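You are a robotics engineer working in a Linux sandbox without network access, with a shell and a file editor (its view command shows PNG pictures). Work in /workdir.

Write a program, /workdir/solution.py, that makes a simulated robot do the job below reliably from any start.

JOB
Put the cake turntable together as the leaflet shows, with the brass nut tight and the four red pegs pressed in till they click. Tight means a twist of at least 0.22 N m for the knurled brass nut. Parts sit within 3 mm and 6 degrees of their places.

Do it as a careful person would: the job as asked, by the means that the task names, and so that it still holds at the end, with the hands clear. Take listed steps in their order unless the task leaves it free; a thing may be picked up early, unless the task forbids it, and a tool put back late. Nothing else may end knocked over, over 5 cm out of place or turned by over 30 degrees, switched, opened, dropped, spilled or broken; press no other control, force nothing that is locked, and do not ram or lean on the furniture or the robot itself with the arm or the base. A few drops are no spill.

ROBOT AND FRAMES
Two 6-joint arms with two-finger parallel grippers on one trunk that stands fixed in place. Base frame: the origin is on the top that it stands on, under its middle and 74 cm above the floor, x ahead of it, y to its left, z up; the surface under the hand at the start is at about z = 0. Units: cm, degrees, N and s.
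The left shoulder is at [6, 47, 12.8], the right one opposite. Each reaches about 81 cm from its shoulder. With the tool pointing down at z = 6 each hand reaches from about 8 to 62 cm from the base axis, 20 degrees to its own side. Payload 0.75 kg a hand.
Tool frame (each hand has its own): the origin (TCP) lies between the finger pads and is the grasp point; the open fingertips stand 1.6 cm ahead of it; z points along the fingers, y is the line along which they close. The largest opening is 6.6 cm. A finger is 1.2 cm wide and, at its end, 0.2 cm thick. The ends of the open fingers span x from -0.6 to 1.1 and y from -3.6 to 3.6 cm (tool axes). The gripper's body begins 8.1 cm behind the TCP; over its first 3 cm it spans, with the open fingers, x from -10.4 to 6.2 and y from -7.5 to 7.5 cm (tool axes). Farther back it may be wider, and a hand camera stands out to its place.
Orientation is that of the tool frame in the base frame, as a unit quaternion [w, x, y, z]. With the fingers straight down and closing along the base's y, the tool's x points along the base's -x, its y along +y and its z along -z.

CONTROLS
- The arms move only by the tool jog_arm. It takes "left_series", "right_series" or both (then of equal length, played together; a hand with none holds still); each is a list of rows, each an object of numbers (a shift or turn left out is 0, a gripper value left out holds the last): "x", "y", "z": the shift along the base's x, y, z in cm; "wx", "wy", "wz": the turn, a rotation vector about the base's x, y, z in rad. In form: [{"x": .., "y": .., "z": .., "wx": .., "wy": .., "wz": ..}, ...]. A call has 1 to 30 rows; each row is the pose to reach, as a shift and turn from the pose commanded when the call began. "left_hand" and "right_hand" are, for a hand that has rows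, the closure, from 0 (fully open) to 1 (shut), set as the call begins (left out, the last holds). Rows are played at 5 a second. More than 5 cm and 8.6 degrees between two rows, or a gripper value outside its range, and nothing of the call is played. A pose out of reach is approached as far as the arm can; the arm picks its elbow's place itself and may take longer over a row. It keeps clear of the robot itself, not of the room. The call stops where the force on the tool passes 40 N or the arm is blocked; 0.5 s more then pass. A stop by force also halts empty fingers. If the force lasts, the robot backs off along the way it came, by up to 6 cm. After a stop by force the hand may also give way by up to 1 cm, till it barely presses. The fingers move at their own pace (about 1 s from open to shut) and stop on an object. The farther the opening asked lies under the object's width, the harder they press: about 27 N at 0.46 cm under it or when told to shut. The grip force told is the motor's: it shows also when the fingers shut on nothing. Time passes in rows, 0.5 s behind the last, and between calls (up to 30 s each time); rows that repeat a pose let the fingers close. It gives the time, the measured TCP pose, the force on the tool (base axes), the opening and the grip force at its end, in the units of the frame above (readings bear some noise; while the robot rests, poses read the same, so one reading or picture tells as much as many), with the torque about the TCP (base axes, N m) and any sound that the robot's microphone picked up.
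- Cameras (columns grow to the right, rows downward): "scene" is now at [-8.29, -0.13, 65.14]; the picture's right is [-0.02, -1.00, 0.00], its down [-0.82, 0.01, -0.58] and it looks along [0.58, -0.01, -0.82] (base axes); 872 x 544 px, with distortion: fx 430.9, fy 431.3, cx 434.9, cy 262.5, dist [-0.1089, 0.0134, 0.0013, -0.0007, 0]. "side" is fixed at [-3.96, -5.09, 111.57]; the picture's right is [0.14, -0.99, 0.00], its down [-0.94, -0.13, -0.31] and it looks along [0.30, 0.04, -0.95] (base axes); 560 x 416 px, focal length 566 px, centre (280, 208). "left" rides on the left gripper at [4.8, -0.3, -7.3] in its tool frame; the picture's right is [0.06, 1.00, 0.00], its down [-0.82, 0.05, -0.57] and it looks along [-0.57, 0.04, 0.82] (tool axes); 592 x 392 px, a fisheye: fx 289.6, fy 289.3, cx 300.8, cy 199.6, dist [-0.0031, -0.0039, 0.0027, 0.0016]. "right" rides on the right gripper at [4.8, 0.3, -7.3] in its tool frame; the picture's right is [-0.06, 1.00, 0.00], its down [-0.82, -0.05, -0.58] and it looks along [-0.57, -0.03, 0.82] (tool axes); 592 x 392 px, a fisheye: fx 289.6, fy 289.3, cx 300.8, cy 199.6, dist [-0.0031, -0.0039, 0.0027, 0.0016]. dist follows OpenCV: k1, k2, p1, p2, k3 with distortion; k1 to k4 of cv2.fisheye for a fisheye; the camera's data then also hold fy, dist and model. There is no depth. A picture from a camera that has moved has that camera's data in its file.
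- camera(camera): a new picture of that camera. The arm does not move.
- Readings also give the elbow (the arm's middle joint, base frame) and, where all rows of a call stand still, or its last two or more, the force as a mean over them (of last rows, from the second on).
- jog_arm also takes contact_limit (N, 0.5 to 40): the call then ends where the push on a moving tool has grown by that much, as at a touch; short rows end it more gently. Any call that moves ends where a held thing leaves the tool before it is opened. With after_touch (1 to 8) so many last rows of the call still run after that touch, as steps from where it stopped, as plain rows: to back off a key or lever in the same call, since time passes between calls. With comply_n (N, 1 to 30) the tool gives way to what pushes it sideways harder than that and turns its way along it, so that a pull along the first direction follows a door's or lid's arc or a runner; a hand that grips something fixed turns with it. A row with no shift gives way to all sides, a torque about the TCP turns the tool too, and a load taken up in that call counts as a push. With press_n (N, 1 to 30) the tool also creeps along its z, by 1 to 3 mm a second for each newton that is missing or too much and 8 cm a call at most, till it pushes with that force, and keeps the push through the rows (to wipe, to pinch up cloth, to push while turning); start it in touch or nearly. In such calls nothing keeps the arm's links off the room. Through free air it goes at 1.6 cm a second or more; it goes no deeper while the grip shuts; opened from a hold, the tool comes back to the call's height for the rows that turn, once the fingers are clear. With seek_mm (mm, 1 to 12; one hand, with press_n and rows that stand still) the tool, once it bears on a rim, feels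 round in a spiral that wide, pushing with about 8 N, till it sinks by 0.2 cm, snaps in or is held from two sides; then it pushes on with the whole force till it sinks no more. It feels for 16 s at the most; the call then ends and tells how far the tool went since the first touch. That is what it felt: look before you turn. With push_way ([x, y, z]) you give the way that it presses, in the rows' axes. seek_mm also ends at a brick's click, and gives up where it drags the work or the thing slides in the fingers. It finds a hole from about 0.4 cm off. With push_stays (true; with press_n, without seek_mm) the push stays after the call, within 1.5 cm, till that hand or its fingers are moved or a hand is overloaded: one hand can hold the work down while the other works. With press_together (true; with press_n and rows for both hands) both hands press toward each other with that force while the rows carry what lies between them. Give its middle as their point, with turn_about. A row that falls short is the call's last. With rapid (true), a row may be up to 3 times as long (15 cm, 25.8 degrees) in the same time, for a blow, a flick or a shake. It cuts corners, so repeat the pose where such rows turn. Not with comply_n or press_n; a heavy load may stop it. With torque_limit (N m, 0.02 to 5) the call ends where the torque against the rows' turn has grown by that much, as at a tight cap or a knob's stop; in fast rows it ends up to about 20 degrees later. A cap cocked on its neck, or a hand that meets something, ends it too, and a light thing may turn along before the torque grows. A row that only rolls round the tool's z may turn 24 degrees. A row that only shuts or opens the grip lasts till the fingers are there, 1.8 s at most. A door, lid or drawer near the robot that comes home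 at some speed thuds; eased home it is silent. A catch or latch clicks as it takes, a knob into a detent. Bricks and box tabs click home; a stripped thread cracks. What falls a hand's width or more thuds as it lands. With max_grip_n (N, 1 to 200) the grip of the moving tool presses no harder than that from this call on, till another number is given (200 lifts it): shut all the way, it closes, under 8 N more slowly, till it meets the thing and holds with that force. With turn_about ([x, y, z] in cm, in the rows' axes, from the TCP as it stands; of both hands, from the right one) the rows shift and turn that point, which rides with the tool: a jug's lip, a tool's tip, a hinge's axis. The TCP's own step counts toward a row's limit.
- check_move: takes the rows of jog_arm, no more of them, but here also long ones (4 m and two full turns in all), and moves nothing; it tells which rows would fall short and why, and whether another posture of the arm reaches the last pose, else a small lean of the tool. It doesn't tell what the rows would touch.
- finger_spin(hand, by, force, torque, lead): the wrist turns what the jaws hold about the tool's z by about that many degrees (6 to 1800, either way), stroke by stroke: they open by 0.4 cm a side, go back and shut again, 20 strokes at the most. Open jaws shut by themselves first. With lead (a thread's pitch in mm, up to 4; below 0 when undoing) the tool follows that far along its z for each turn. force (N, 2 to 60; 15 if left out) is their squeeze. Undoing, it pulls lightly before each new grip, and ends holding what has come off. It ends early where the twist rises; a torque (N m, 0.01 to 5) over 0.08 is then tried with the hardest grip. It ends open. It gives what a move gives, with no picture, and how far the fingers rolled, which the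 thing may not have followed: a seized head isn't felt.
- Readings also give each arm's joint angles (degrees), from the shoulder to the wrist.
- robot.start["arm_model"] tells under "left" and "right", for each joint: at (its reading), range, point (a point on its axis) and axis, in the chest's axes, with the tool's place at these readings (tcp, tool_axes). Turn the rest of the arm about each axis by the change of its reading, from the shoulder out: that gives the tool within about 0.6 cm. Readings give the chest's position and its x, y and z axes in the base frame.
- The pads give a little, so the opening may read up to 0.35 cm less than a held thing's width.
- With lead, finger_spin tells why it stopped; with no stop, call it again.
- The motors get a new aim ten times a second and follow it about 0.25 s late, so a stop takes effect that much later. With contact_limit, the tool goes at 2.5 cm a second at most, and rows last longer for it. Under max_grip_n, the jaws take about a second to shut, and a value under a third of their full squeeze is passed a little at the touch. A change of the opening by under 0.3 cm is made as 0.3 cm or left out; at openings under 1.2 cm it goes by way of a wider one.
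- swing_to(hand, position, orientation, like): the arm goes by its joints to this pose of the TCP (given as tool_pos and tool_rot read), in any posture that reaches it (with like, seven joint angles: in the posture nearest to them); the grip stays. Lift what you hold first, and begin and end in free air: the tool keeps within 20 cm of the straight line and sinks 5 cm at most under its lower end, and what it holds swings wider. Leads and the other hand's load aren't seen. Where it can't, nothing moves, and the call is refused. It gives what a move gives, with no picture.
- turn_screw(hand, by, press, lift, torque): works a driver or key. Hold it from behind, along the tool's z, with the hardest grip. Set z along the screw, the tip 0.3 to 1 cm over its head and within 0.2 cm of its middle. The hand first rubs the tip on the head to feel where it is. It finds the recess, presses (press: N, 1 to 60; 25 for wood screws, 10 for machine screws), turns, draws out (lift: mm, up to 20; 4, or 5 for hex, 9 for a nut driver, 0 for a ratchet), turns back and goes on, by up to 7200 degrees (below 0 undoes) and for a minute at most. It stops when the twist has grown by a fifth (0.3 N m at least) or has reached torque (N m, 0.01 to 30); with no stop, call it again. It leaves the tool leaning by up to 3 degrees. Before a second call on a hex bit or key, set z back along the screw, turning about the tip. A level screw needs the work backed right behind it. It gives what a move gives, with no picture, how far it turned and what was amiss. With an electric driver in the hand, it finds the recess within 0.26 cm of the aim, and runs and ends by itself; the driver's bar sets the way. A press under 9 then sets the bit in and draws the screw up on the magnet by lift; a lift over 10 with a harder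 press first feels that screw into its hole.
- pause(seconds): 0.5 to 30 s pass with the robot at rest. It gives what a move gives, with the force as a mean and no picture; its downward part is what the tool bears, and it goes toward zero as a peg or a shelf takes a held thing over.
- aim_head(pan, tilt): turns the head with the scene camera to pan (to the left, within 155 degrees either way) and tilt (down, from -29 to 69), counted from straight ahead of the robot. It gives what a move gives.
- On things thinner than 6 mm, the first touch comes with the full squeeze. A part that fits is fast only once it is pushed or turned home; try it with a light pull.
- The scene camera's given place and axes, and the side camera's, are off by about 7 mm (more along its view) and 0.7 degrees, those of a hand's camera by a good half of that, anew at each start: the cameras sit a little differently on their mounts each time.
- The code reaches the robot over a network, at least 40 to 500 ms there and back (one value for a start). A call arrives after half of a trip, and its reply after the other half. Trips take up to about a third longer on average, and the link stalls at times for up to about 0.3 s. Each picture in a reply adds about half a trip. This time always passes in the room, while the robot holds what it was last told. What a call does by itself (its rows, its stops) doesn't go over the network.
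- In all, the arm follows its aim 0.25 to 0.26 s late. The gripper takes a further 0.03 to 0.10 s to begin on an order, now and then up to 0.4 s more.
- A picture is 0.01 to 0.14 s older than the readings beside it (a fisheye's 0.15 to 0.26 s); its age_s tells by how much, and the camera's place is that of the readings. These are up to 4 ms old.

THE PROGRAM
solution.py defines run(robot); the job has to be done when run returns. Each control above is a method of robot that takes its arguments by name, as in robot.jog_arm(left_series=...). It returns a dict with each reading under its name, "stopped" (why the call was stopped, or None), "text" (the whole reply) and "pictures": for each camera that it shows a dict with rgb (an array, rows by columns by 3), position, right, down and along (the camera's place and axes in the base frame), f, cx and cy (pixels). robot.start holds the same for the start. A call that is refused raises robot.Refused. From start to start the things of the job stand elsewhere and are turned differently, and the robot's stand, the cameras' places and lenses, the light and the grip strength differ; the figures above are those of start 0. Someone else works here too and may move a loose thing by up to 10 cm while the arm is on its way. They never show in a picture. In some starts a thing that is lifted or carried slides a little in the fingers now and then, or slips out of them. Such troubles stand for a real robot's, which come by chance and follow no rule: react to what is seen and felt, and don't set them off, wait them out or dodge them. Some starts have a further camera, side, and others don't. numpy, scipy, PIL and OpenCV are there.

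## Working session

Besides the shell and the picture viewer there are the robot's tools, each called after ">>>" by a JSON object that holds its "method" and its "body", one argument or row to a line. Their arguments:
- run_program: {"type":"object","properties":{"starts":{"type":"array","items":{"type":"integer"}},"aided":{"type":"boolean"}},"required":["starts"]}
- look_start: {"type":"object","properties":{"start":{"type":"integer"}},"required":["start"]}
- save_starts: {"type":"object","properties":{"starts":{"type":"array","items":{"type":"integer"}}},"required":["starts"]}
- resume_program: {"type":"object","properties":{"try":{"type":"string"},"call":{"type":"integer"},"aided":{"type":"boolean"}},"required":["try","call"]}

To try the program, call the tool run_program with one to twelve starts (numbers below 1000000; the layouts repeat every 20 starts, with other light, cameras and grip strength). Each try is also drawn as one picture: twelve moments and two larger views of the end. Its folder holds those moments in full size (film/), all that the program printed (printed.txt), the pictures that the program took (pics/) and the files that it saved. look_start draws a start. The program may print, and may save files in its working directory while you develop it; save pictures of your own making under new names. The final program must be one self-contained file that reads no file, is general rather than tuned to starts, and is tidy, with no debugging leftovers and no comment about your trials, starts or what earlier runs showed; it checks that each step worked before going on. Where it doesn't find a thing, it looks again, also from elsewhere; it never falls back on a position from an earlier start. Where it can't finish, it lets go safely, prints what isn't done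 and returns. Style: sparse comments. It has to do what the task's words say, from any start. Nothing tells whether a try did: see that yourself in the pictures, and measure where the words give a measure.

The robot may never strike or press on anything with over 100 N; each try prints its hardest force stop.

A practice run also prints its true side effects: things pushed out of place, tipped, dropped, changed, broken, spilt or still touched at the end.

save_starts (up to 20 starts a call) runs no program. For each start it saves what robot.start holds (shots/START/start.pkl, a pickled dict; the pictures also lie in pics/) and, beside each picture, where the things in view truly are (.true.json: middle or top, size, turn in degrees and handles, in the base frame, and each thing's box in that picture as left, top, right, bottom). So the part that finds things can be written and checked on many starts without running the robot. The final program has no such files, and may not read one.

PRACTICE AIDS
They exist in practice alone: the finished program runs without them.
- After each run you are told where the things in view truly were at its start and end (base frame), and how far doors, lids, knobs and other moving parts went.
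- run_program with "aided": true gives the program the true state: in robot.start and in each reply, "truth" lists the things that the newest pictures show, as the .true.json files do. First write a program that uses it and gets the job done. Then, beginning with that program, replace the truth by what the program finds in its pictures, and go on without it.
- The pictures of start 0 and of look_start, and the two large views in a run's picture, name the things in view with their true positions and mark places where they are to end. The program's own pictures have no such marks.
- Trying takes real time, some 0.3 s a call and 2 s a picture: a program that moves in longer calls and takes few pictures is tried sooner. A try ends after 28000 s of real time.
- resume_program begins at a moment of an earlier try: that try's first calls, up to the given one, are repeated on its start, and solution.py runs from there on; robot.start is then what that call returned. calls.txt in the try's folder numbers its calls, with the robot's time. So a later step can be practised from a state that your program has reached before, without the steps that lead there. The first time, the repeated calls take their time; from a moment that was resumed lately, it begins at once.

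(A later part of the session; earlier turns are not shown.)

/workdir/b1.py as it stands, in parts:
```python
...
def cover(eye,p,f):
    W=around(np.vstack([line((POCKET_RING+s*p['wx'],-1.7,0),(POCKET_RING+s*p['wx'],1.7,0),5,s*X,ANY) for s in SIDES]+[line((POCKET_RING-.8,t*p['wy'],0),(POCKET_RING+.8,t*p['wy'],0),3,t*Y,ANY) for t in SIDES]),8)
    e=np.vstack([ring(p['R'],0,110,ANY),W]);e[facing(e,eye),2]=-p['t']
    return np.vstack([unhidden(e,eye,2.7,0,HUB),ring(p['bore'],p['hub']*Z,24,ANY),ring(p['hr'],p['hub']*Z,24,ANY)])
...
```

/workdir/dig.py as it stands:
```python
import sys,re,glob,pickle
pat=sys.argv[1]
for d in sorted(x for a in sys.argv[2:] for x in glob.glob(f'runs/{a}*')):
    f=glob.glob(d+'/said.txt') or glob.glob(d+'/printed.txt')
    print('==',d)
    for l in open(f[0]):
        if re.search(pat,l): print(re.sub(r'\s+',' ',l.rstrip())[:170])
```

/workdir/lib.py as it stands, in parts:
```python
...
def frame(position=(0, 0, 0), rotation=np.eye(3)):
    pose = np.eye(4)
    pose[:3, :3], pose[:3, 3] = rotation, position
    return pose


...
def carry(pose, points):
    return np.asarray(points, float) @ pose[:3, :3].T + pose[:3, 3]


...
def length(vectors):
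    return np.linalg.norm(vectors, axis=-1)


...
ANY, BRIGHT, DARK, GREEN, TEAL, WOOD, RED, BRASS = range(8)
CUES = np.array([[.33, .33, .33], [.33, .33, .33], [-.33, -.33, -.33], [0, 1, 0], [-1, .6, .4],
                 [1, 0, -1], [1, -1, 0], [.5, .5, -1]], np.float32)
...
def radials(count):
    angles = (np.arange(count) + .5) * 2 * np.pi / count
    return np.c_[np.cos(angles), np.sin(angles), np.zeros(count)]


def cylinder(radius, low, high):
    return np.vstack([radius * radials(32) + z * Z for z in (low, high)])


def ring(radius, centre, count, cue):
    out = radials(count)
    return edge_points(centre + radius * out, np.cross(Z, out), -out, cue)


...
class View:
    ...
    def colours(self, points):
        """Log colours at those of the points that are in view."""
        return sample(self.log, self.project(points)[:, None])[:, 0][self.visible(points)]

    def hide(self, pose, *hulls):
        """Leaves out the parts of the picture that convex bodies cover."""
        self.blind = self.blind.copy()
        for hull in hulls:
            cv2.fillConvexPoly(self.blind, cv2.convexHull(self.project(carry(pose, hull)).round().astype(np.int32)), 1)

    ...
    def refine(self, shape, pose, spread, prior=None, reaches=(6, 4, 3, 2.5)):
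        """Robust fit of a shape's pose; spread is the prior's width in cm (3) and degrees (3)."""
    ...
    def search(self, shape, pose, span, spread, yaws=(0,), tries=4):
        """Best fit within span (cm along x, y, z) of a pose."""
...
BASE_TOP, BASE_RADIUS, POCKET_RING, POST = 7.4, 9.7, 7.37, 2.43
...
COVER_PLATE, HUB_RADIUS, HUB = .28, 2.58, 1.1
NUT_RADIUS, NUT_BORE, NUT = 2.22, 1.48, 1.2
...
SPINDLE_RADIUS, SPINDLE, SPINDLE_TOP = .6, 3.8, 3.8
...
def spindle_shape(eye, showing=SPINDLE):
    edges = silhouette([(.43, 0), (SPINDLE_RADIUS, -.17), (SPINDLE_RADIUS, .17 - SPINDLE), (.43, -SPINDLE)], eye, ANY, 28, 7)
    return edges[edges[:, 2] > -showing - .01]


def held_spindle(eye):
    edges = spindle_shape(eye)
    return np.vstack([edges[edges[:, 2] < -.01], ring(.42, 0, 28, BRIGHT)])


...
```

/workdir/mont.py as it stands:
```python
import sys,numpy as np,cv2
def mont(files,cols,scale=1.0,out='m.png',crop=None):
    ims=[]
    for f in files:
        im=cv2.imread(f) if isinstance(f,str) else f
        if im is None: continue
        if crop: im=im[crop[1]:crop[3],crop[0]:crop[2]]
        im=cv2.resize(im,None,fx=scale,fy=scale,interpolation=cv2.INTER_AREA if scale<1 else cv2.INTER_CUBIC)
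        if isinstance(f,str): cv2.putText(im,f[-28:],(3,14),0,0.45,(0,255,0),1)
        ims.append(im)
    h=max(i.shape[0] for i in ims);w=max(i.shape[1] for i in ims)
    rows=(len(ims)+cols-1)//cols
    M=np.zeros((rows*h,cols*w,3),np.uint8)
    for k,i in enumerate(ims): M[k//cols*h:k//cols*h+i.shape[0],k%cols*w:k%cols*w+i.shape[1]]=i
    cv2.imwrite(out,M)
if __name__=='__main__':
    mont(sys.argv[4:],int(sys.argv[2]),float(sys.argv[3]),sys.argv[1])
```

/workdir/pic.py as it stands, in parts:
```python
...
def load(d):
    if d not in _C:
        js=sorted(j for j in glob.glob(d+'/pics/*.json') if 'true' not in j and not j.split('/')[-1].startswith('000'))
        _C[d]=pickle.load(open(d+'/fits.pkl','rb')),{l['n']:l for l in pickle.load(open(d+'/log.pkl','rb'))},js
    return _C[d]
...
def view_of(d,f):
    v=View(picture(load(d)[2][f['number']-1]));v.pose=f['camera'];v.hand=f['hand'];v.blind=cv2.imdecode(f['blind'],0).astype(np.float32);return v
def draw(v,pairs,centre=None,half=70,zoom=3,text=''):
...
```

>>> {"method": "run_program", "body": {
  "starts": [60,61,62,64],
  "aided": true
}}

```text
start 60: the program ran to its end; ended at 1126 s after 913 calls; force stops 0; side effects: none; picture: runs/029_start60/film.png
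truly, at the start (base frame, cm): turntable base middle [39.5, -2.4, 5.7], turned -84.0 degrees; roller middle [24.0, -4.0, 3.5], turned 0.0 degrees; roller middle [24.1, -8.7, 3.5], turned 0.0 degrees; roller middle [24.1, -13.4, 3.5], turned 0.0 degrees; roller middle [24.1, -18.1, 3.5], turned 0.0 degrees; roller middle [24.2, -22.8, 3.5], turned 0.0 degrees; roller middle [24.2, -27.5, 3.5], turned 0.0 degrees; roller middle [24.3, -32.2, 3.5], turned 0.0 degrees; roller middle [24.3, -36.9, 3.5], turned 0.0 degrees; roller cover middle [41.6, -26.8, 2.1], turned -80.0 degrees; steel spindle middle [23.1, 17.8, 3.7], turned -90.0 degrees; turntable platter middle [40.1, 33.2, 2.7], turned -90.0 degrees; knurled brass nut middle [24.3, 8.6, 2.0], turned -90.0 degrees; stop peg middle [22.9, 36.2, 3.4], turned -90.0 degrees; stop peg middle [22.9, 31.6, 3.4], turned -90.0 degrees; stop peg middle [23.0, 27.0, 3.4], turned -90.0 degrees
truly, at the end (base frame, cm): turntable base middle [36.3, 2.5, 5.7], turned -88.0 degrees; roller middle [36.1, 9.8, 7.1], turned 91.0 degrees; roller middle [41.2, 7.7, 7.1], turned 46.0 degrees; roller middle [43.6, 2.7, 7.1], turned 2.0 degrees; roller middle [31.0, 7.5, 7.1], turned -43.0 degrees; roller middle [41.6, -2.6, 7.1], turned -44.0 degrees; roller middle [28.9, 2.3, 7.1], turned 1.0 degrees; roller middle [36.4, -4.9, 7.1], turned -88.0 degrees; roller middle [31.2, -2.9, 7.1], turned 47.0 degrees; roller cover middle [36.3, 2.4, 8.1], turned -44.0 degrees; steel spindle middle [37.2, 0.6, 10.6], turned 47.0 degrees; turntable platter middle [38.0, 31.8, 2.7], turned -106.0 degrees; knurled brass nut middle [36.3, 2.5, 9.4], turned -104.0 degrees; stop peg middle [22.9, 36.3, 3.4], turned -90.0 degrees; stop peg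 middle [22.9, 31.7, 3.4], turned -90.0 degrees; stop peg middle [23.0, 27.1, 3.4], turned -90.0 degrees
[202] INDUCED cover -17.756342284558183
[215] TROUBLE the cover had slid in the fingers
[261] INDUCED nut -17.483480300215597
[272] TROUBLE the nut had slid in the fingers
[355] INDUCED spindle -15.635106844754674
[396] INDUCED platter 15.306790347683123
[425] TROUBLE the platter could not be lined up
[515] TROUBLE the platter did not go in
[614] TROUBLE the platter did not go in
[708] TROUBLE the platter did not go in
[805] TROUBLE the platter did not go in
[901] TROUBLE the platter did not go in
Gave up: the platter did not go in
Not done: the platter, 4 pegs

start 61: the program ran to its end; ended at 990 s after 564 calls; force stops 0; side effects: none; picture: runs/029_start61/film.png
truly, at the start (base frame, cm): turntable base middle [40.3, 2.6, 5.7], turned -90.0 degrees; roller middle [23.1, -4.4, 3.5], turned 0.0 degrees; roller middle [23.1, -9.1, 3.5], turned 0.0 degrees; roller middle [23.1, -13.8, 3.5], turned 0.0 degrees; roller middle [23.1, -18.5, 3.5], turned 0.0 degrees; roller middle [23.0, -23.2, 3.5], turned 0.0 degrees; roller middle [23.0, -27.9, 3.5], turned 0.0 degrees; roller middle [23.0, -32.6, 3.5], turned 0.0 degrees; roller middle [23.0, -37.3, 3.5], turned 0.0 degrees; roller cover middle [40.4, -27.4, 2.1], turned -80.0 degrees; steel spindle middle [22.4, 17.4, 3.7], turned -90.0 degrees; turntable platter middle [39.6, 32.6, 2.7], turned -90.0 degrees; knurled brass nut middle [23.5, 8.1, 2.0], turned -90.0 degrees; stop peg middle [22.4, 35.8, 3.4], turned -90.0 degrees; stop peg middle [22.4, 31.2, 3.4], turned -90.0 degrees; stop peg middle [22.4, 26.6, 3.4], turned -90.0 degrees
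truly, at the end (base frame, cm): turntable base middle [38.6, 5.6, 5.7], turned -81.0 degrees; roller middle [46.0, 6.7, 7.1], turned 9.0 degrees; roller middle [37.5, 12.8, 7.1], turned 99.0 degrees; roller middle [42.9, 11.4, 7.1], turned 54.0 degrees; roller middle [32.8, 9.9, 7.1], turned -36.0 degrees; roller middle [44.6, 1.2, 7.1], turned -36.0 degrees; roller middle [31.4, 4.4, 7.1], turned 9.0 degrees; roller middle [39.8, -1.8, 7.1], turned -81.0 degrees; roller middle [34.3, -0.4, 7.1], turned 54.0 degrees; roller cover middle [38.7, 5.6, 8.1], turned -37.0 degrees; steel spindle middle [38.6, 5.6, 9.3], turned -98.0 degrees; turntable platter middle [38.7, 5.6, 9.9], turned -80.0 degrees; knurled brass nut middle [38.6, 5.6, 9.4], turned -119.0 degrees; stop peg middle [42.5, 11.0, 11.6], turned -81.0 degrees; stop peg middle [33.3, 9.4, 11.6], turned -93.0 degrees; stop peg middle [34.9, 0.2, 11.6], turned -99.0 degrees
[219] INDUCED cover -16.877562303084424
[232] TROUBLE the cover had slid in the fingers
[279] INDUCED nut 12.492158478883134
[290] TROUBLE the nut had slid in the fingers
[389] INDUCED spindle 12.570398505449791
[418] INDUCED platter -12.236822143633376
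[449] INDUCED peg -10.443752920610308
[462] TROUBLE the peg did not go in
[473] TROUBLE the peg did not go in
The turntable is assembled.

start 62: the program ran to its end; ended at 733 s after 491 calls; force stops 0; side effects: none; picture: runs/029_start62/film.png
truly, at the start (base frame, cm): turntable base middle [40.5, 2.7, 5.7], turned -89.0 degrees; roller middle [23.4, -4.6, 3.5], turned 1.0 degrees; roller middle [23.4, -9.3, 3.5], turned 1.0 degrees; roller middle [23.5, -14.0, 3.5], turned 1.0 degrees; roller middle [23.6, -18.7, 3.5], turned 1.0 degrees; roller middle [23.6, -23.4, 3.5], turned 1.0 degrees; roller middle [23.7, -28.1, 3.5], turned 1.0 degrees; roller middle [23.7, -32.8, 3.5], turned 1.0 degrees; roller middle [23.8, -37.5, 3.5], turned 1.0 degrees; roller cover middle [41.1, -27.3, 2.1], turned -79.0 degrees; steel spindle middle [22.3, 17.3, 3.7], turned -89.0 degrees; turntable platter middle [39.3, 32.7, 2.7], turned -89.0 degrees; knurled brass nut middle [23.6, 8.0, 2.0], turned -89.0 degrees; stop peg middle [22.0, 35.7, 3.4], turned -89.0 degrees; stop peg middle [22.1, 31.1, 3.4], turned -89.0 degrees; stop peg middle [22.2, 26.5, 3.4], turned -89.0 degrees
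truly, at the end (base frame, cm): turntable base middle [38.9, 5.2, 5.7], turned -83.0 degrees; roller middle [46.2, 6.1, 7.1], turned 7.0 degrees; roller middle [38.0, 12.4, 7.1], turned 97.0 degrees; roller middle [43.4, 11.0, 7.1], turned 52.0 degrees; roller middle [33.2, 9.6, 7.1], turned -38.0 degrees; roller middle [44.8, 0.6, 7.1], turned -38.0 degrees; roller middle [31.7, 4.3, 7.1], turned 7.0 degrees; roller middle [39.9, -2.1, 7.1], turned -82.0 degrees; roller middle [34.4, -0.6, 7.1], turned 52.0 degrees; roller cover middle [38.9, 5.2, 8.1], turned -38.0 degrees; steel spindle middle [22.9, 17.1, 3.6], turned -140.0 degrees; turntable platter middle [39.3, 32.7, 2.7], turned -89.0 degrees; knurled brass nut middle [38.9, 5.2, 9.4], turned -114.0 degrees; stop peg middle [22.0, 35.7, 3.4], turned -89.0 degrees; stop peg middle [22.1, 31.1, 3.4], turned -89.0 degrees; stop peg middle [22.2, 26.5, 3.4], turned -89.0 degrees
[212] INDUCED cover 10.498481720172371
[225] TROUBLE the cover had slid in the fingers
[258] INDUCED nut 10.68208133816566
[270] TROUBLE the nut had slid in the fingers
[356] INDUCED spindle -15.681922779125895
[375] TROUBLE the spindle could not be lined up
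[393] TROUBLE the spindle could not be lined up
[411] TROUBLE the spindle could not be lined up
[429] TROUBLE the spindle could not be lined up
[457] TROUBLE the spindle did not go in
[480] TROUBLE the spindle did not go in
Gave up: the spindle did not go in
Not done: the spindle, the platter, 4 pegs

start 64: the program ran to its end; ended at 1004 s after 775 calls; force stops 1, the hardest at 40 N; side effects: none; picture: runs/029_start64/film.png
truly, at the start (base frame, cm): turntable base middle [41.7, 2.1, 5.7], turned -91.0 degrees; roller middle [24.4, -4.7, 3.5], turned -1.0 degrees; roller middle [24.3, -9.4, 3.5], turned -1.0 degrees; roller middle [24.3, -14.1, 3.5], turned -1.0 degrees; roller middle [24.2, -18.8, 3.5], turned -1.0 degrees; roller middle [24.2, -23.5, 3.5], turned -1.0 degrees; roller middle [24.1, -28.2, 3.5], turned -1.0 degrees; roller middle [24.1, -32.9, 3.5], turned -1.0 degrees; roller middle [24.0, -37.6, 3.5], turned -1.0 degrees; roller cover middle [41.5, -27.9, 2.1], turned -81.0 degrees; steel spindle middle [23.9, 17.1, 3.7], turned -91.0 degrees; turntable platter middle [41.2, 32.1, 2.7], turned -91.0 degrees; knurled brass nut middle [24.9, 7.8, 2.0], turned -91.0 degrees; stop peg middle [24.1, 35.5, 3.4], turned -91.0 degrees; stop peg middle [24.0, 30.9, 3.4], turned -91.0 degrees; stop peg middle [24.0, 26.3, 3.4], turned -91.0 degrees
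truly, at the end (base frame, cm): turntable base middle [39.3, 5.4, 5.7], turned -82.0 degrees; roller middle [46.7, 6.4, 7.1], turned 8.0 degrees; roller middle [38.3, 12.6, 7.1], turned 98.0 degrees; roller middle [43.8, 11.3, 7.1], turned 53.0 degrees; roller middle [33.5, 9.7, 7.1], turned -37.0 degrees; roller middle [45.2, 1.0, 7.1], turned -37.0 degrees; roller middle [32.0, 4.3, 7.1], turned 8.0 degrees; roller middle [40.4, -1.9, 7.1], turned -81.0 degrees; roller middle [35.0, -0.5, 7.1], turned 54.0 degrees; roller cover middle [39.4, 5.4, 8.1], turned -35.0 degrees; steel spindle middle [39.3, 5.4, 9.3], turned -100.0 degrees; turntable platter middle [39.3, 5.3, 9.9], turned -103.0 degrees; knurled brass nut middle [39.3, 5.4, 9.4], turned -98.0 degrees; stop peg middle [25.2, 34.5, 3.9], turned -130.0 degrees; stop peg middle [24.0, 30.9, 3.4], turned -91.0 degrees; stop peg middle [24.0, 26.3, 3.4], turned -91.0 degrees
[167] TROUBLE the roller did not go in
[244] INDUCED cover -10.429321050699048
[260] TROUBLE the cover had slid in the fingers
[290] TROUBLE the cover did not go in
[327] INDUCED nut 11.054626113699154
[337] TROUBLE the nut had slid in the fingers
[430] INDUCED spindle 12.753589147360287
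[461] INDUCED platter -12.766001020646055
[523] INDUCED peg 13.432451775919688
[553] TROUBLE the peg did not go in
[569] TROUBLE the peg did not go in
[583] TROUBLE the peg did not go in
[598] TROUBLE the peg did not go in
[631] TROUBLE the peg did not go in
[654] TROUBLE the peg did not go in
[674] TROUBLE the peg did not go in
[687] TROUBLE the peg did not go in
[702] TROUBLE the peg did not go in
[713] TROUBLE the peg did not go in
[728] TROUBLE the peg did not go in
[740] TROUBLE the peg did not go in
[751] TROUBLE the peg did not go in
[763] TROUBLE the peg did not go in
Gave up: the peg did not go in
Not done: 4 pegs
```

```bash
cd /workdir; sed -n '/INDUCED spindle/,/INDUCED platter/p' runs/029_start60/said.txt | cut -c1-150 | head -48; echo; sed -n '/INDUCED spindle/,$p' runs/029_start62/said.txt | grep -v 'left cover\|detail' | cut -c1-130 | head -24;  echo; sed -n '/INDUCED peg/,$p' runs/029_start64/said.txt | grep -v 'left platter\|detail\|marks' | cut -c1-130 | head -50
```

```text
[355 514s] INDUCED spindle -15.64
[357 517s] width spindle 1.03 [-0.19  0.   -0.7 ] rv[ -68.7 -151.     9.2]
[359 521s] slid [-0.28  0.01  0.07  0.11 16.96 -0.05] 68 0.79
[359 521s] held [-0.28  0.01  0.07  0.11 16.96 -0.05] 68 0.79 1.03
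[359 521s] left cover [36.87  2.45  7.71] rv[0.2 0.1 2.3] 156 0.78 [-0.   1.1 -1.7  1.1  0.6 -0.9]
[359 521s] detail [0. 0.] 3 0.0
[359 521s] to go [-0.3   0.18 -3.64]
[361 524s] slid [ 0.3  -0.03  0.19 -1.11  4.79  0.4 ] 77 0.73
[361 524s] held [ 0.38 -0.01  0.04 -0.55  3.22  0.17] 77 0.66 1.03
[361 524s] left cover [36.93  2.4   7.69] rv[-0.   0.1  1.4] 196 0.84 [-0.   1.1 -1.7  1.1  0.5 -0.5]
[361 524s] detail [-0.01  0.01] 27 1.0
[361 524s] to go [ 0.58 -0.46 -3.55]
[363 526s] slid [-0.32  0.02  0.18  0.16 17.82 -0.07] 68 0.82
[363 526s] held [-0.32  0.02  0.18  0.16 17.82 -0.07] 68 0.82 1.03
[363 526s] left cover [36.97  2.58  7.69] rv[-0.   0.1  1.7] 174 0.83 [-0.   1.2 -1.7  1.3  0.5 -0.6]
[363 526s] detail [-0.01  0.01] 24 1.0
[363 526s] to go [-0.59  0.72 -3.92]
[365 529s] slid [ 0.36 -0.04  0.15 -1.23  3.64  0.42] 78 0.82
[365 529s] held [ 0.39 -0.02  0.02 -0.67  3.19  0.21] 77 0.7 1.03
[365 529s] left cover [37.    2.42  7.68] rv[-0.  -0.   1.6] 195 0.84 [-0.   1.2 -1.7  1.3  0.5 -0.6]
[365 529s] detail [-0.01  0.  ] 24 1.0
[365 529s] to go [ 0.57 -0.72 -3.55]
[367 532s] slid [-0.35  0.04  0.25  0.22 18.21 -0.1 ] 68 0.82
[367 532s] held [-0.35  0.04  0.25  0.22 18.21 -0.1 ] 68 0.82 1.03
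[367 532s] left cover [37.01  2.59  7.68] rv[0.  0.1 1.7] 174 0.82 [-0.   1.2 -1.7  1.3  0.4 -0.6]
[367 532s] detail [-0.02  0.  ] 24 1.0
[367 532s] to go [-0.6   0.8  -3.89]
[369 535s] slid [ 0.38 -0.02  0.11 -0.69  3.24  0.23] 78 0.63
[369 535s] held [ 0.35 -0.02 -0.01 -0.61  3.87  0.19] 75 0.61 1.03
[369 535s] left cover [37.03  2.4   7.68] rv[ 0.  -0.1  1.5] 196 0.84 [-0.   1.2 -1.7  1.3  0.5 -0.8]
[369 535s] detail [-0.01  0.  ] 25 1.0
[369 535s] to go [ 0.57 -0.8  -3.64]
[371 538s] slid [ 0.45  0.02  1.26  0.22 18.   -0.1 ] 93 0.67
[371 538s] held [ 0.5   0.01  0.13 -0.4   0.81  0.11] 82 0.62 1.03
[371 538s] left cover [37.02  2.57  7.68] rv[-0.   0.1  2. ] 182 0.8 [-0.   1.2 -1.7  1.4  0.4 -0.8]
[371 538s] detail [-0.02 -0.  ] 26 1.0
[371 538s] to go [-0.11  0.09 -3.68]
[377 545s] settled [-0.03  0.03 -2.82]
[378 547s] insert 2.43 1.88 [-0.04  0.08 -1.88] [-5.9  8.8 -1.2]
[379 549s] inserted [-0.18  0.31 -1.42] [-4.3  6.4 11. ]
[383 554s] left cover [37.2   2.63  7.71] rv[0.  0.2 1.9] 200 0.74 [-0.   1.3 -1.8  1.6  0.3 -1. ]
[383 554s] bore [5.02 4.84 4.62] -0.3 12
[383 554s] sits [-0.03 -0.09  0.01  0.01 -0.02 -0.  ] 29 0.62
[383 554s] [([36.5, 2.1, 11.2], -96.0, 19)] [([36.3, 2.5, 5.7], -88.0, 0)]
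[383 554s] ===== fit_platter
[386 562s] right cover [37.67  2.64  7.77] rv[-0.4  0.3  0.5] 318 0.81 [ 0.   0.6 -0.7 -1.3 -2.2  1.5]
[386 562s] heading -85 2.5 1.48
[389 570s] left platter [40.63 33.61  3.98] rv[ 0.  -0.  -0.2] 137 0.96 [-0.   1.1 -2.   1.3  0.6 -0.9]

[356 514s] INDUCED spindle -15.68
[358 516s] width spindle 1.04 [-0.21  0.   -0.9 ] rv[ -70.8 -150.1    9.3]
[360 520s] slid [-0.19  0.02  0.33 -0.53 18.62  0.26] 73 0.85
[360 520s] held [-0.19  0.02  0.33 -0.53 18.62  0.26] 73 0.85 1.04
[360 520s] to go [-0.13  0.26 -3.48]
[362 523s] slid [-0.51 -0.04  0.33 -1.41 23.39  0.83] 72 0.68
[362 523s] held [ 0.49  0.02  0.12 -0.51  1.49  0.15] 76 0.66 1.04
[362 523s] to go [ 0.52 -0.54 -3.76]
[364 526s] slid [-0.32  0.03  0.54 -0.15 17.44  0.07] 73 0.95
[364 526s] held [-0.32  0.03  0.54 -0.15 17.44  0.07] 73 0.95 1.04
[364 526s] to go [-0.64  0.72 -3.56]
[366 529s] held [ 0.48 -0.    0.2  -0.68  1.52  0.2 ] 77 0.75 1.04
[366 529s] to go [ 0.45 -0.87 -3.76]
[368 532s] slid [-0.38  0.03  0.66 -0.18 18.41  0.09] 73 0.95
[368 532s] held [-0.38  0.03  0.66 -0.18 18.41  0.09] 73 0.95 1.02
[368 532s] to go [-0.56  0.91 -3.54]
[370 535s] held [ 0.48 -0.    0.21 -0.73  1.37  0.21] 76 0.76 1.02
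[370 535s] to go [ 0.7  -0.71 -3.88]
[372 538s] slid [-0.34  0.03  0.59  0.03 17.79 -0.01] 71 0.97
[372 538s] held [-0.34  0.03  0.59  0.03 17.79 -0.01] 71 0.97 1.02
[372 538s] to go [-0.68  0.74 -3.6 ]
[374 541s] held [ 0.48 -0.01  0.21 -0.61  1.41  0.18] 77 0.78 1.02
[374 541s] to go [ 0.73 -0.78 -3.75]
[375 544s] TROUBLE the spindle could not be lined up

[523 718s] INDUCED peg 13.43
[525 722s] width peg 1.63 [-0.32  0.   -1.01] rv[ -64.5 -147.6   11.8]
[527 726s] slid [ 0.24  0.04  0.22  0.45 -8.74 -0.1 ] 28 0.96
[527 726s] held [ 0.24  0.04  0.22  0.45 -8.74 -0.1 ] 28 0.96 1.63
[527 726s] to go [ 0.84 -0.21 -2.66]
[529 728s] held [ 0.15 -0.01  0.15  0.11 -0.11 -0.04] 29 0.76 1.63
[529 728s] to go [-0.14  0.04 -1.07]
[535 736s] settled [-0.14  0.06 -1.24]
[538 738s] held [ 0.14  0.03  0.19 -0.02 -0.22  0.01] 30 0.87 1.63
[538 738s] to go [-0.   -0.26 -1.76]
[544 744s] settled [-0.38 -0.32 -1.09]
[547 746s] held [ 0.14  0.02  0.19 -0.   -0.24  0.  ] 30 0.83 1.63
[547 746s] to go [ 0.08 -0.37 -1.79]
[549 748s] settled [-0.   -0.01 -1.12]
[550 750s] sunk [-0.04 -0.03 -0.53] [ 0.6 -0.4  8.9]
[551 752s] press 12 [-0.09  0.21 -0.55] [ 4.5 -4.2 12.8]
[553 754s] TROUBLE the peg did not go in
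[554 755s] ===== fit_peg
[556 756s] slid [ 0.23  0.04  0.2   0.42 -7.71 -0.11] 28 0.89
[556 756s] held [ 0.23  0.04  0.2   0.42 -7.71 -0.11] 28 0.89 1.63
[556 756s] to go [-0.07 -0.42 -1.09]
[558 758s] held [ 0.16  0.01  0.15  0.05 -0.26 -0.02] 30 0.87 1.63
[558 758s] to go [-0.18 -0.12 -2.05]
[562 763s] settled [-0.01 -0.01 -1.22]
[563 765s] sunk [ 0.14  0.02 -0.55] [  9.7 -10.2   2.4]
[564 767s] press 12 [ 0.04  0.24 -0.29] [ 4.5 -6.  10.3]
[565 768s] press 16 [ 0.01  0.4  -0.28] [ 2.8 -2.4 16.2]
[566 770s] press 20 [-0.05  0.72 -0.23] [-0.1 -1.5 19. ]
[567 771s] press 25 [-0.14  0.98  0.31] [ 2.7 -2.5 25.2]
[569 773s] TROUBLE the peg did not go in
[570 775s] ===== fit_peg
[572 776s] slid [ 0.13  0.02 -0.47  0.05 -5.83 -0.01] 23 1.0
[572 776s] held [ 0.13  0.02 -0.47  0.05 -5.83 -0.01] 23 1.0 1.63
[572 776s] to go [ 0.28 -0.66 -0.35]
[574 777s] slid [ 0.1   0.03 -0.46  0.04 -5.25 -0.02] 23 1.0
[574 777s] held [ 0.1   0.03 -0.46  0.04 -5.25 -0.02] 23 1.0 1.63
[574 777s] to go [-0.23  0.12 -1.61]
[576 779s] settled [-0.   -0.02 -1.09]
[577 781s] sunk [ 0.04 -0.01 -0.42] [ 12.6 -11.2   4. ]
[578 782s] press 12 [-0.02  0.16 -0.24] [ 6.5 -6.2  9.5]
[579 784s] press 16 [-0.06  0.41 -0.13] [ 2.6 -4.6 15.8]
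[580 786s] press 20 [-0.11  0.68 -0.14] [ 1.5 -2.7 22.9]
[581 787s] press 25 [-0.12  0.86 -0.14] [ 0.5 -2.8 27.8]
[583 789s] TROUBLE the peg did not go in
[584 790s] ===== fit_peg
[586 792s] slid [ 0.06  0.02 -0.51 -0.11  0.91  0.03] 24 1.0
[586 792s] held [ 0.06  0.02 -0.51 -0.11  0.91  0.03] 24 1.0 1.63
[586 792s] to go [ 0.08 -0.41 -0.38]
[588 793s] slid [  0.31   0.01  -0.59  -0.11 -14.65   0.02] 23 1.0
[588 793s] held [  0.31   0.01  -0.59  -0.11 -14.65   0.02] 23 1.0 1.63
```

```bash
cd /workdir; cat > t7.py <<'E'
from pic import *
from mont import mont
ims=[]
for d,ns in (('runs/029_start64',(527,529,572)),('runs/026_start51',(374,414)),('runs/027_start40',None),('runs/027_start57',None)):
    F=[f for f in load(d)[0] if f['name']=='held' and 'platter' in f['state']['done']]
    for f in ([f for f in F if f['n'] in ns] if ns else F[1:4:2])[:3]:
        v=view_of(d,f);ims.append(draw(v,[(peg_shape,f['poses'][0])],carry(f['poses'][0],-1.2*Z),55,4,f"{d[-2:]} {f['n']}"))
mont(ims[:8],4,1,'m1.png')
E
python3 t7.py
```

```text
(no output)
```

View /workdir/m1.png

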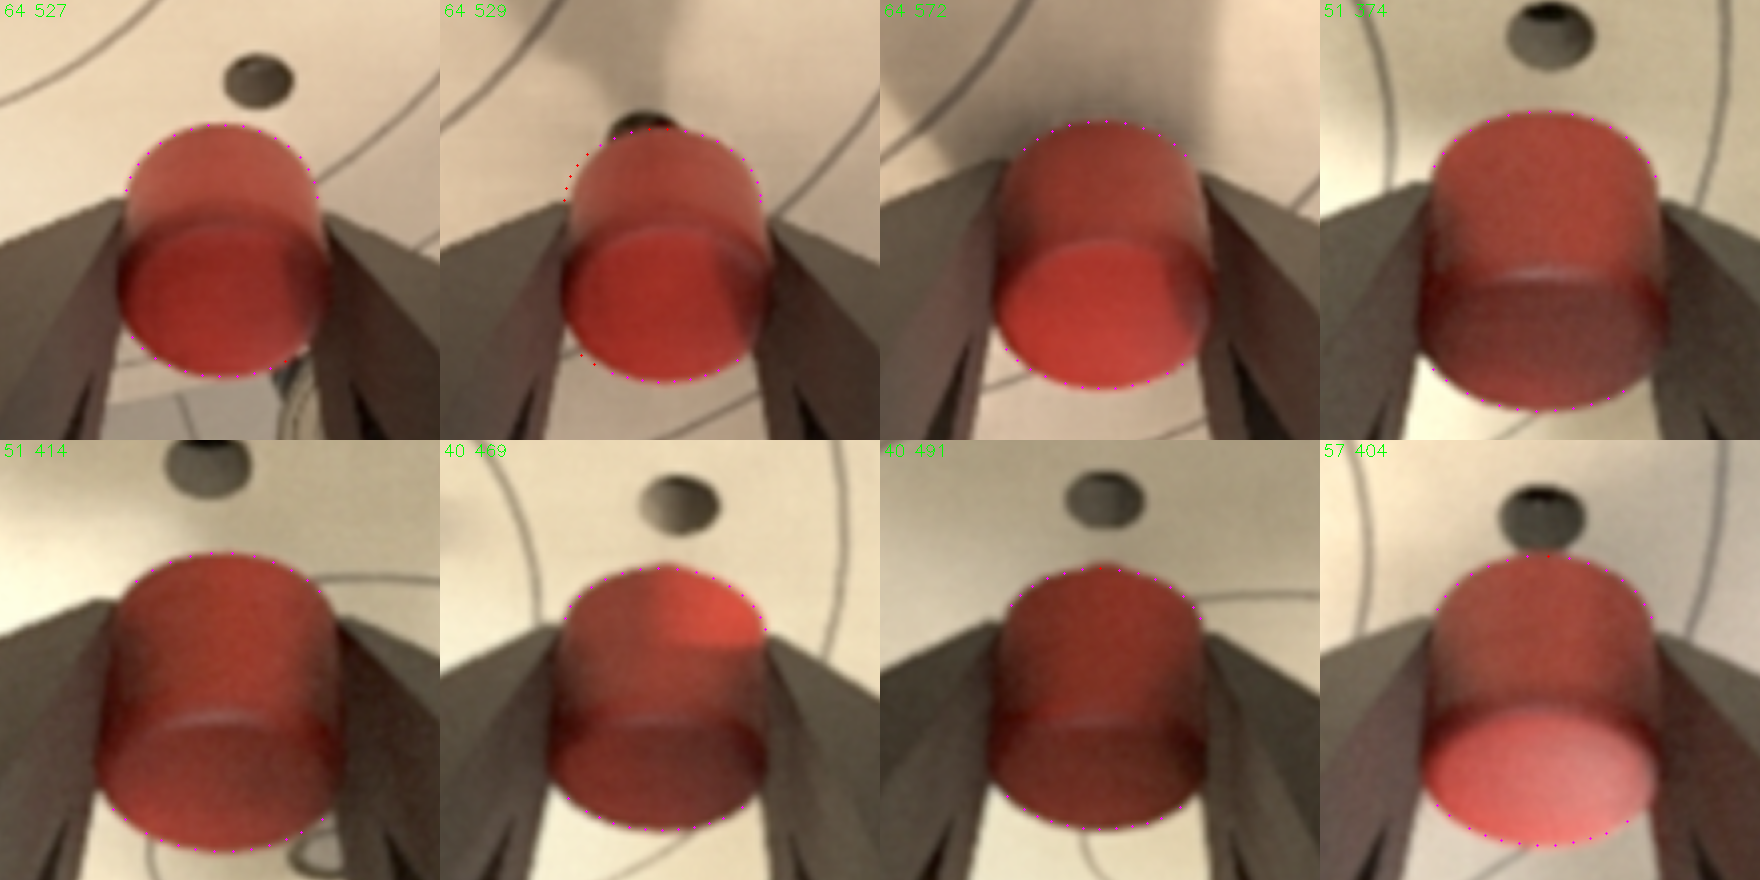

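```bash
cd /workdir; cat > t8.py <<'E'
import glob,re,collections
C=collections.Counter()
for d in sorted(glob.glob('runs/02[4-9]*')):
    L=open(d+'/said.txt').read().split('\n');seq=[];snap=False
    for l in L+['====']:
        if 'heard: snap' in l: snap=True
        m=re.search(r'\] press (\d+)',l)
        if m: seq.append(m[1])
        if '====' in l and seq: C[(seq[-1],snap)]+=1;seq=[];snap=False
print(C)
E
python3 t8.py; python3 dig.py 'inserted' 025 026 027 029 | grep -v == | awk '{print $3,$4,$5,$6,$7}' | tr '\n' ';' | cut -c1-2200; cat > t9.py <<'E'
from pic import *
def shape(eye):
    e=held_spindle(eye);return e[e[:,2]>-(SPINDLE_TOP-POST-.2)]
for d in sorted(glob.glob('runs/02[5679]*')):
    F=load(d)[0]
    for i,f in enumerate(F):
        if f['name']=='sits' and 'nut' in f['state']['done'] and 'spindle' not in f['state']['done']:
            v=view_of(d,f);seat=F[i-1]['poses'][0]@frame((SPINDLE_TOP-COVER_PLATE)*Z);o=''
            for sh in (lambda e:spindle_shape(e,SPINDLE_TOP-POST-.2),shape,lambda e:ring(.42,0,28,BRIGHT)):
                g=v.refine(sh,seat,(.1,.1,.06,.5,.5,2),reaches=(5,4,3,2.5));o+=f' {g.share:.2f}/{length((g.pose-seat)[:3,3]):.2f}'
            print(d[5:],o,'teal %.2f'%np.median(v.colours(carry(seat,(POST-SPINDLE_TOP)*Z+.25*radials(12)))@CUES[TEAL]))
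E
python3 t9.py
```

```text
Counter({('16', True): 67, ('12', False): 31, ('20', True): 8, ('25', False): 5, ('12', True): 1})
inserted [ 0. -0. -0.08];inserted [-0.04 0.13 -0.04] [;inserted [-0.04 0.11 -0.1 ];inserted [-0.18 0.05 -0.21] [;inserted [ 0.06 0. -0.18];inserted [-0.13 0.08 -0.13] [;inserted [ 0.13 -0.11 -0.25];inserted [-0.07 0.1 -0.14] [;inserted [ 0.1 0.05 -0.16];inserted [-0.06 0.13 -0.04] [;inserted [-0.05 -0.04 -0.11] [;inserted [0. 0. 0.06] [-0.6;inserted [-0.09 -0.04 -0.08] [5.;inserted [ 0.05 -0.06 -0.24];inserted [0. 0. 0.06] [-2.3;inserted [ 0.03 0.05 -0.14];inserted [-0.02 -0.12 -0.01] [;inserted [ 0.1 -0.15 -0.82];inserted [0. 0. 0.04] [17.7;inserted [-0.02 0.11 -0.14] [;inserted [ 0.07 -0.06 -0.02];inserted [ 0. 0. -0.02];inserted [ 0.04 0.05 -0.02];inserted [-0.08 0.14 -0.49] [;inserted [ 0.07 0.04 -0.22];inserted [-0.18 0.19 -0.57] [;inserted [-0.02 -0.01 -0.99] [;inserted [ 0.04 0.13 -0.28];inserted [-0.01 0.01 -0.51] [;inserted [-0.03 0.02 -0.26] [;inserted [-0.07 0.1 -0.28] [;inserted [-0.03 -0.08 -0.07] [4.;inserted [-0.04 0.11 -0.43] [;inserted [ 0.03 -0.04 -0.23];inserted [ 0. 0. -0.11];inserted [ 0.1 -0.08 -0.43];inserted [-0.18 0.31 -1.42] [-4.3;inserted [ 0. 0. -0.14];inserted [-0.31 0.31 -0.89] [;inserted [ 0.05 -0.1 -0.14];inserted [-0.32 0.41 -1.67] [;inserted [-0.28 0.27 -1.1 ];inserted [ 0. 0. -0.11];inserted [ 0.06 0.11 -0.24];inserted [-0.01 -0.05 -0.5 ];
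025_start40  0.93/0.08 0.53/0.09 0.36/0.10 teal -0.09
025_start41  0.72/0.10 0.75/0.12 0.96/0.12 teal -0.09
025_start42  0.72/0.04 0.72/0.06 0.75/0.06 teal -0.09
025_start43  0.76/0.06 0.77/0.08 0.96/0.08 teal -0.05
025_start46  0.66/0.04 0.54/0.07 0.43/0.08 teal -0.12
025_start48  0.79/0.09 0.70/0.09 0.68/0.10 teal -0.20
025_start50  0.71/0.01 0.50/0.02 0.32/0.07 teal -0.09
025_start57  0.55/0.19 0.32/0.17 0.46/0.18 teal 0.19
025_start57  0.59/0.05 0.32/0.08 0.39/0.17 teal 0.08
026_start45  0.76/0.10 0.58/0.09 0.43/0.06 teal -0.11
026_start51  0.83/0.02 0.47/0.01 0.25/0.03 teal -0.12
027_start40  1.00/0.10 0.57/0.10 0.39/0.06 teal -0.09
027_start42  0.76/0.07 0.72/0.03 0.86/0.03 teal -0.10
027_start43  0.72/0.07 0.84/0.07 1.00/0.07 teal -0.06
027_start49  0.79/0.07 0.46/0.03 0.25/0.02 teal -0.12
027_start55  0.59/0.03 0.44/0.03 0.29/0.04 teal -0.14
027_start57  0.64/0.07 0.73/0.09 0.64/0.10 teal -0.05
029_start60  0.62/0.10 0.33/0.08 0.00/0.05 teal -0.30
029_start61  0.62/0.07 0.58/0.09 0.64/0.09 teal -0.11
029_start62  0.41/0.07 0.32/0.02 0.29/0.07 teal -0.19
029_start62  0.39/0.06 0.38/0.03 0.29/0.05 teal -0.21
029_start64  0.87/0.08 0.48/0.08 0.36/0.12 teal -0.20
```

```bash
cd /workdir; cat > t9.py <<'E'
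from pic import *
from mont import mont
ims=[]
for d in sorted(glob.glob('runs/02[5679]*')):
    F=load(d)[0]
    for i,f in enumerate(F):
        if f['name']=='sits' and 'nut' in f['state']['done'] and 'spindle' not in f['state']['done']:
            v=view_of(d,f);seat=F[i-1]['poses'][0]@frame((SPINDLE_TOP-COVER_PLATE)*Z)
            top=(POST-SPINDLE_TOP)*Z
            a=np.median(v.colours(carry(seat,top+.3*radials(12))).mean(1));b=np.median(v.colours(carry(seat,top+1.0*radials(24))).mean(1))
            ims.append(draw(v,[],carry(seat,-Z),55,2,f"{d[5:8]}{d[-2:]} {a-b:.2f}"))
mont(ims,8,1,'m1.png')
E
python3 t9.py
```

```text
(no output)
```

View /workdir/m1.png

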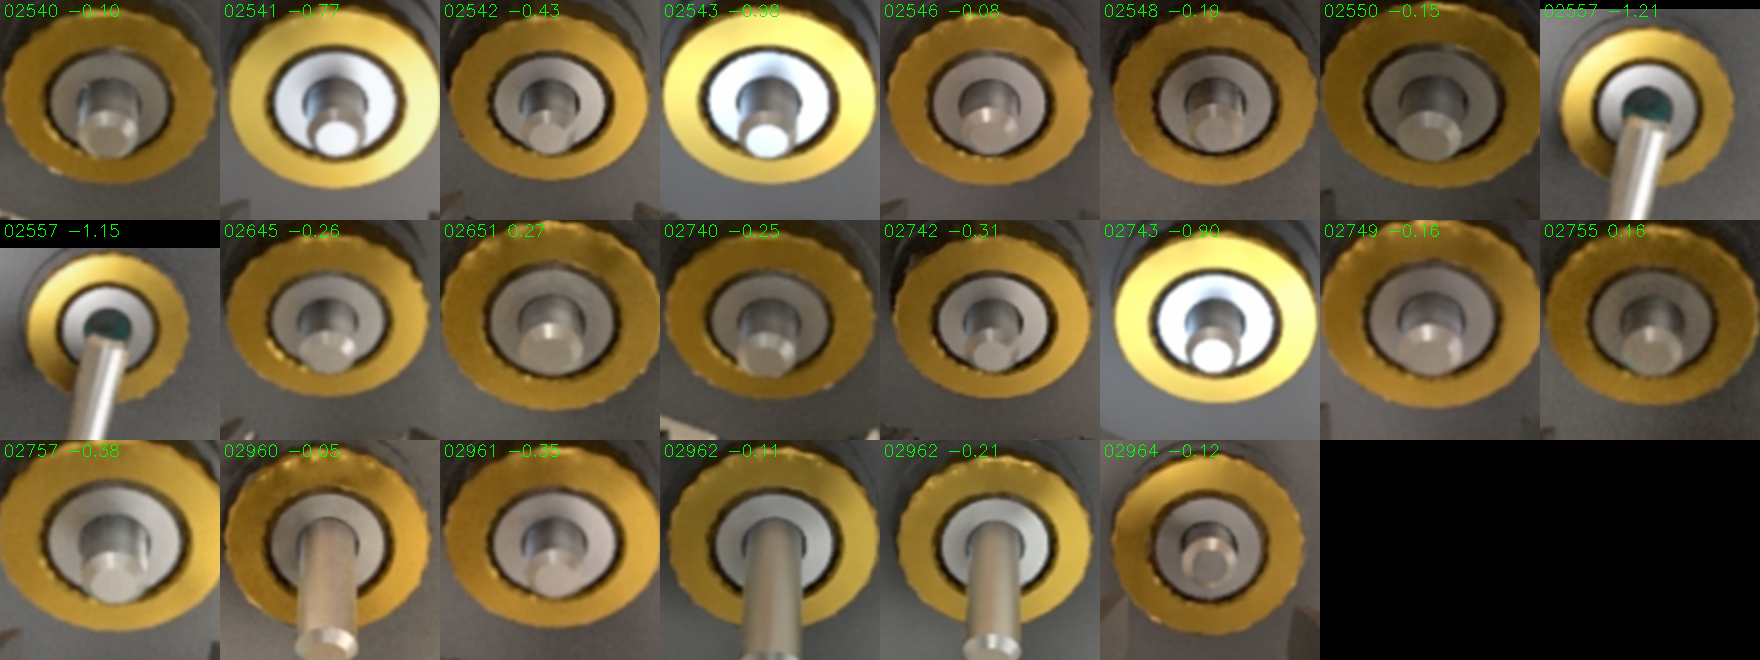

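```bash
cd /workdir; cat > t9.py <<'E'
from pic import *
for d in sorted(glob.glob('runs/02[5679]*')):
    F=load(d)[0]
    for i,f in enumerate(F):
        if f['name']=='sits' and 'nut' in f['state']['done'] and 'spindle' not in f['state']['done']:
            v=view_of(d,f);cover=F[i-1]['poses'][0];top=(SPINDLE_TOP-COVER_PLATE)*Z
            bore=v.colours(carry(cover,(POST-COVER_PLATE)*Z+.3*radials(12)))@CUES[TEAL]
            v.hide(cover@frame(top),cylinder(.75,-1.4,.15))
            face=v.colours(carry(cover,(HUB+NUT+.1)*Z+1.9*radials(60)))@CUES[BRASS]
            print(d[5:],np.sort(bore)[-3].round(2),len(face),np.median(face).round(2),(np.sort(face)[:4]/np.median(face)).round(2))
E
python3 t9.py
```

```text
025_start40 -0.08 60 1.36 [0.9  0.91 0.91 0.92]
025_start41 0.07 60 0.95 [0.37 0.37 0.38 0.38]
025_start42 -0.08 60 1.2 [0.95 0.96 0.96 0.96]
025_start43 -0.02 57 0.79 [0.65 0.65 0.68 0.72]
025_start46 -0.11 60 1.22 [0.92 0.92 0.93 0.93]
025_start48 -0.15 60 1.19 [0.91 0.93 0.94 0.95]
025_start50 -0.06 55 1.28 [0.91 0.92 0.92 0.94]
025_start57 0.38 60 1.06 [0.01 0.04 0.09 0.22]
025_start57 0.29 60 1.06 [0.01 0.04 0.08 0.19]
026_start45 -0.09 56 1.23 [0.89 0.9  0.9  0.9 ]
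026_start51 -0.09 60 1.27 [0.91 0.91 0.91 0.92]
027_start40 -0.08 54 1.35 [0.93 0.94 0.94 0.94]
027_start42 -0.09 60 1.19 [0.95 0.96 0.96 0.96]
027_start43 -0.02 60 0.77 [0.49 0.5  0.51 0.54]
027_start49 -0.09 60 1.2 [0.91 0.91 0.92 0.92]
027_start55 -0.1 60 1.32 [0.91 0.91 0.93 0.94]
027_start57 -0.03 58 1.15 [0.93 0.93 0.94 0.94]
029_start60 -0.25 60 1.28 [0.25 0.25 0.27 0.28]
029_start61 -0.08 60 1.23 [0.93 0.93 0.93 0.94]
029_start62 -0.16 60 1.09 [0.18 0.19 0.21 0.31]
029_start62 -0.16 60 1.1 [0.19 0.21 0.23 0.32]
029_start64 -0.15 60 1.2 [0.93 0.95 0.95 0.95]
```

```bash
cd /workdir; sed -i 's|print(d\[5:\].*|print(d[5:],np.sort(bore)[-3].round(2),np.sort(face/np.minimum(np.roll(face,7),np.roll(face,-7)))[:3].round(2),end=" ; ")|' t9.py; python3 t9.py; grep -B12 -A6 'TROUBLE the roller did\|TROUBLE the cover did' runs/029_start64/said.txt | grep -v 'miss' | cut -c1-160; grep -B3 -A2 'passed its' runs/029_start64/said.txt | cut -c1-160
```

```text
025_start40 -0.08 [0.91 0.92 0.94] ; 025_start41 0.07 [0.68 0.69 0.76] ; 025_start42 -0.08 [0.97 0.98 0.98] ; 025_start43 -0.02 [0.74 0.74 0.75] ; 025_start46 -0.11 [0.96 0.97 0.99] ; 025_start48 -0.15 [0.95 0.97 0.97] ; 025_start50 -0.06 [0.96 0.96 0.96] ; 025_start57 0.38 [0.01 0.04 0.09] ; 025_start57 0.29 [0.01 0.04 0.09] ; 026_start45 -0.09 [0.98 0.99 0.99] ; 026_start51 -0.09 [0.95 0.96 0.96] ; 027_start40 -0.08 [0.95 0.96 0.97] ; 027_start42 -0.09 [0.94 0.98 0.98] ; 027_start43 -0.02 [0.56 0.56 0.6 ] ; 027_start49 -0.09 [0.96 0.96 0.97] ; 027_start55 -0.1 [0.93 0.93 0.94] ; 027_start57 -0.03 [0.95 0.97 0.98] ; 029_start60 -0.25 [0.25 0.25 0.27] ; 029_start61 -0.08 [0.98 0.98 0.99] ; 029_start62 -0.16 [0.18 0.2  0.21] ; 029_start62 -0.16 [0.19 0.22 0.23] ; 029_start64 -0.15 [0.96 0.96 0.98] ; [153 196s] right rack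 [ 24.6  -20.59   3.89] rv[-0.1  0.   0. ] 288 0.97 [ 0.   0.6 -1.1  2.2 -0.7 -0.9]
[155 197s] right rack [ 24.64 -20.55   3.78] rv[ 0.  0. -0.] 286 0.95 [ 0.   0.5 -1.1  2.2 -0.7 -0.9]
[157 201s] width roller 1.29 [ 0.08 -0.    0.83] rv[ 0.  0. 90.]
[159 205s] held [ 0.06 -0.01 -0.21 -0.03 -0.    0.27] 61 0.93 1.29
[159 205s] right base [39.17  6.03  7.37] rv[ 0.1 -0.   9.3] 122 0.91 [ 0.  -0.3 -0.8  2.  -0.3 -0.7]
[159 205s] to go [ 0.19  0.07 -3.62]
[161 206s] held [ 0.06 -0.02 -0.22  0.05  0.    0.65] 62 0.94 1.29
[161 206s] right base [39.41  5.89  7.59] rv[ 0.1 -0.   9.1] 107 0.85 [ 0.  -0.  -0.8  2.  -0.4 -0.8]
[161 206s] to go [ 0.17  0.03 -2.19]
[163 208s] settled [-0.04  0.02 -2.5 ]
[165 212s] down 1.95 [-0.21 -0.16 -1.95] [ -8.2 -14.6  16.5]
[167 215s] TROUBLE the roller did not go in
[168 216s] ===== fit_roller
[170 217s] held [ 0.05 -0.01 -0.21 -0.29 -0.    0.28] 60 0.92 1.29
[170 217s] right base [39.16  6.02  7.35] rv[-0.3  0.2  9.7] 139 0.89 [ 0.   0.  -0.9  2.1 -0.5 -0.9]
[170 217s] to go [-0.26  0.03 -4.83]
[172 219s] held [ 0.06 -0.02 -0.21  0.03 -0.    0.7 ] 62 0.95 1.29
[172 219s] right base [39.28  6.1   7.48] rv[ 0.  -0.   9.3] 111 0.86 [-0.   0.1 -0.9  2.1 -0.5 -0.9]
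--
[267 346s] right cover [ 42.74 -27.3    1.69] rv[-0.  -0.  10.2] 162 0.9 [ 0.   0.9 -1.8  1.9 -0.5 -0.1]
[269 349s] width cover 5.13 [0.4  0.   0.41] rv[   3.4 -154.9   -0.8]
[271 352s] left base [40.06  5.01  7.41] rv[ 0.  -0.   7.7] 283 0.91 [-0.  -0.3 -0.2 -0.1 -1.9 -0.5]
[273 358s] watched [-0.46  0.28  4.77  0.4   0.07 46.15] 186 0.91 5.13 [([38.9, 5.3, 12.4], -36.0, 0)]
[276 360s] watched [-0.09 -0.22  2.82 -0.56 -0.23 44.77] 188 0.86 5.13 [([39.2, 4.8, 10.6], -37.0, 1)]
[279 362s] watched [-0.03  0.11  3.04  0.13 -0.85 44.79] 189 0.86 5.13 [([39.3, 5.1, 10.9], -37.0, 1)]
[281 363s] watched [ 0.01  0.02  3.38  0.1  -1.27 44.82] 188 0.86 5.13 [([39.4, 5.0, 11.2], -37.0, 2)]
[282 366s] insert 2.43 2.55 [-0.09 -0.11 -2.55] [ 7.7 13.7  3.7]
   # 283 jog_arm ['the right tool went since the first touch: [-0.08, 0.32, -2.45]', 'stopped in row 2 (right hand): it sank and bears again, or is held from tw
[283 373s] inserted [ 0.    0.   -0.11] [0.5 1.7 2.6]
[284 373s] watched [-0.04  0.46  0.42 -0.15  0.36 43.88] 181 0.76 5.13 [([39.3, 5.4, 8.2], -38.0, 0)]
[287 376s] sits [-0.05  0.37 -0.03  0.08  0.32  0.2 ] 219 0.96
[290 380s] TROUBLE the cover did not go in
[291 382s] ===== fit_cover
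[294 387s] left base [40.02  5.57  7.43] rv[0.  0.1 8.1] 284 0.89 [-0.  -0.3 -0.1 -0.1 -2.  -0.5]
[297 394s] watched [-0.2  -0.38  3.58 -0.71  3.99 45.92] 184 0.77 5.13 [([39.2, 5.2, 11.8], -35.0, 4)]
[300 396s] watched [ 0.06 -0.1   3.84  0.63  1.91 46.22] 184 0.89 5.13 [([39.4, 5.5, 11.7], -35.0, 2)]
[303 398s] watched [ 0.09 -0.05  3.3   1.48  1.36 45.5 ] 185 0.89 5.13 [([39.4, 5.5, 11.2], -36.0, 2)]
[304 400s] insert 2.43 1.63 [ 0.09  0.14 -1.63] [ 9.3 16.3 -0.3]
[317 418s] left nut [25.89  7.9   2.8 ] rv[0.1 0.1 0.3] 100 0.7 [-0.  -0.2 -0.3  0.2 -2.1 -0.9]
[318 420s] miss [ 0.06 -0.08 -0.15  0.03 -0.01 -0.19]
[321 422s] left nut [25.94  7.71  2.77] rv[0.1 0.2 0.4] 99 0.8 [-0.   0.2 -0.7  0.4 -2.3 -1. ]
   # 327 jog_arm ['stopped in row 2 (left hand): the force on the tool passed its limit at 40 N (the readings are from after the stop)']
[327 429s] INDUCED nut 11.05
[329 432s] width nut 4.51 [-0.3   0.   -1.21] rv[ -51.6 -172.     0.2]
```

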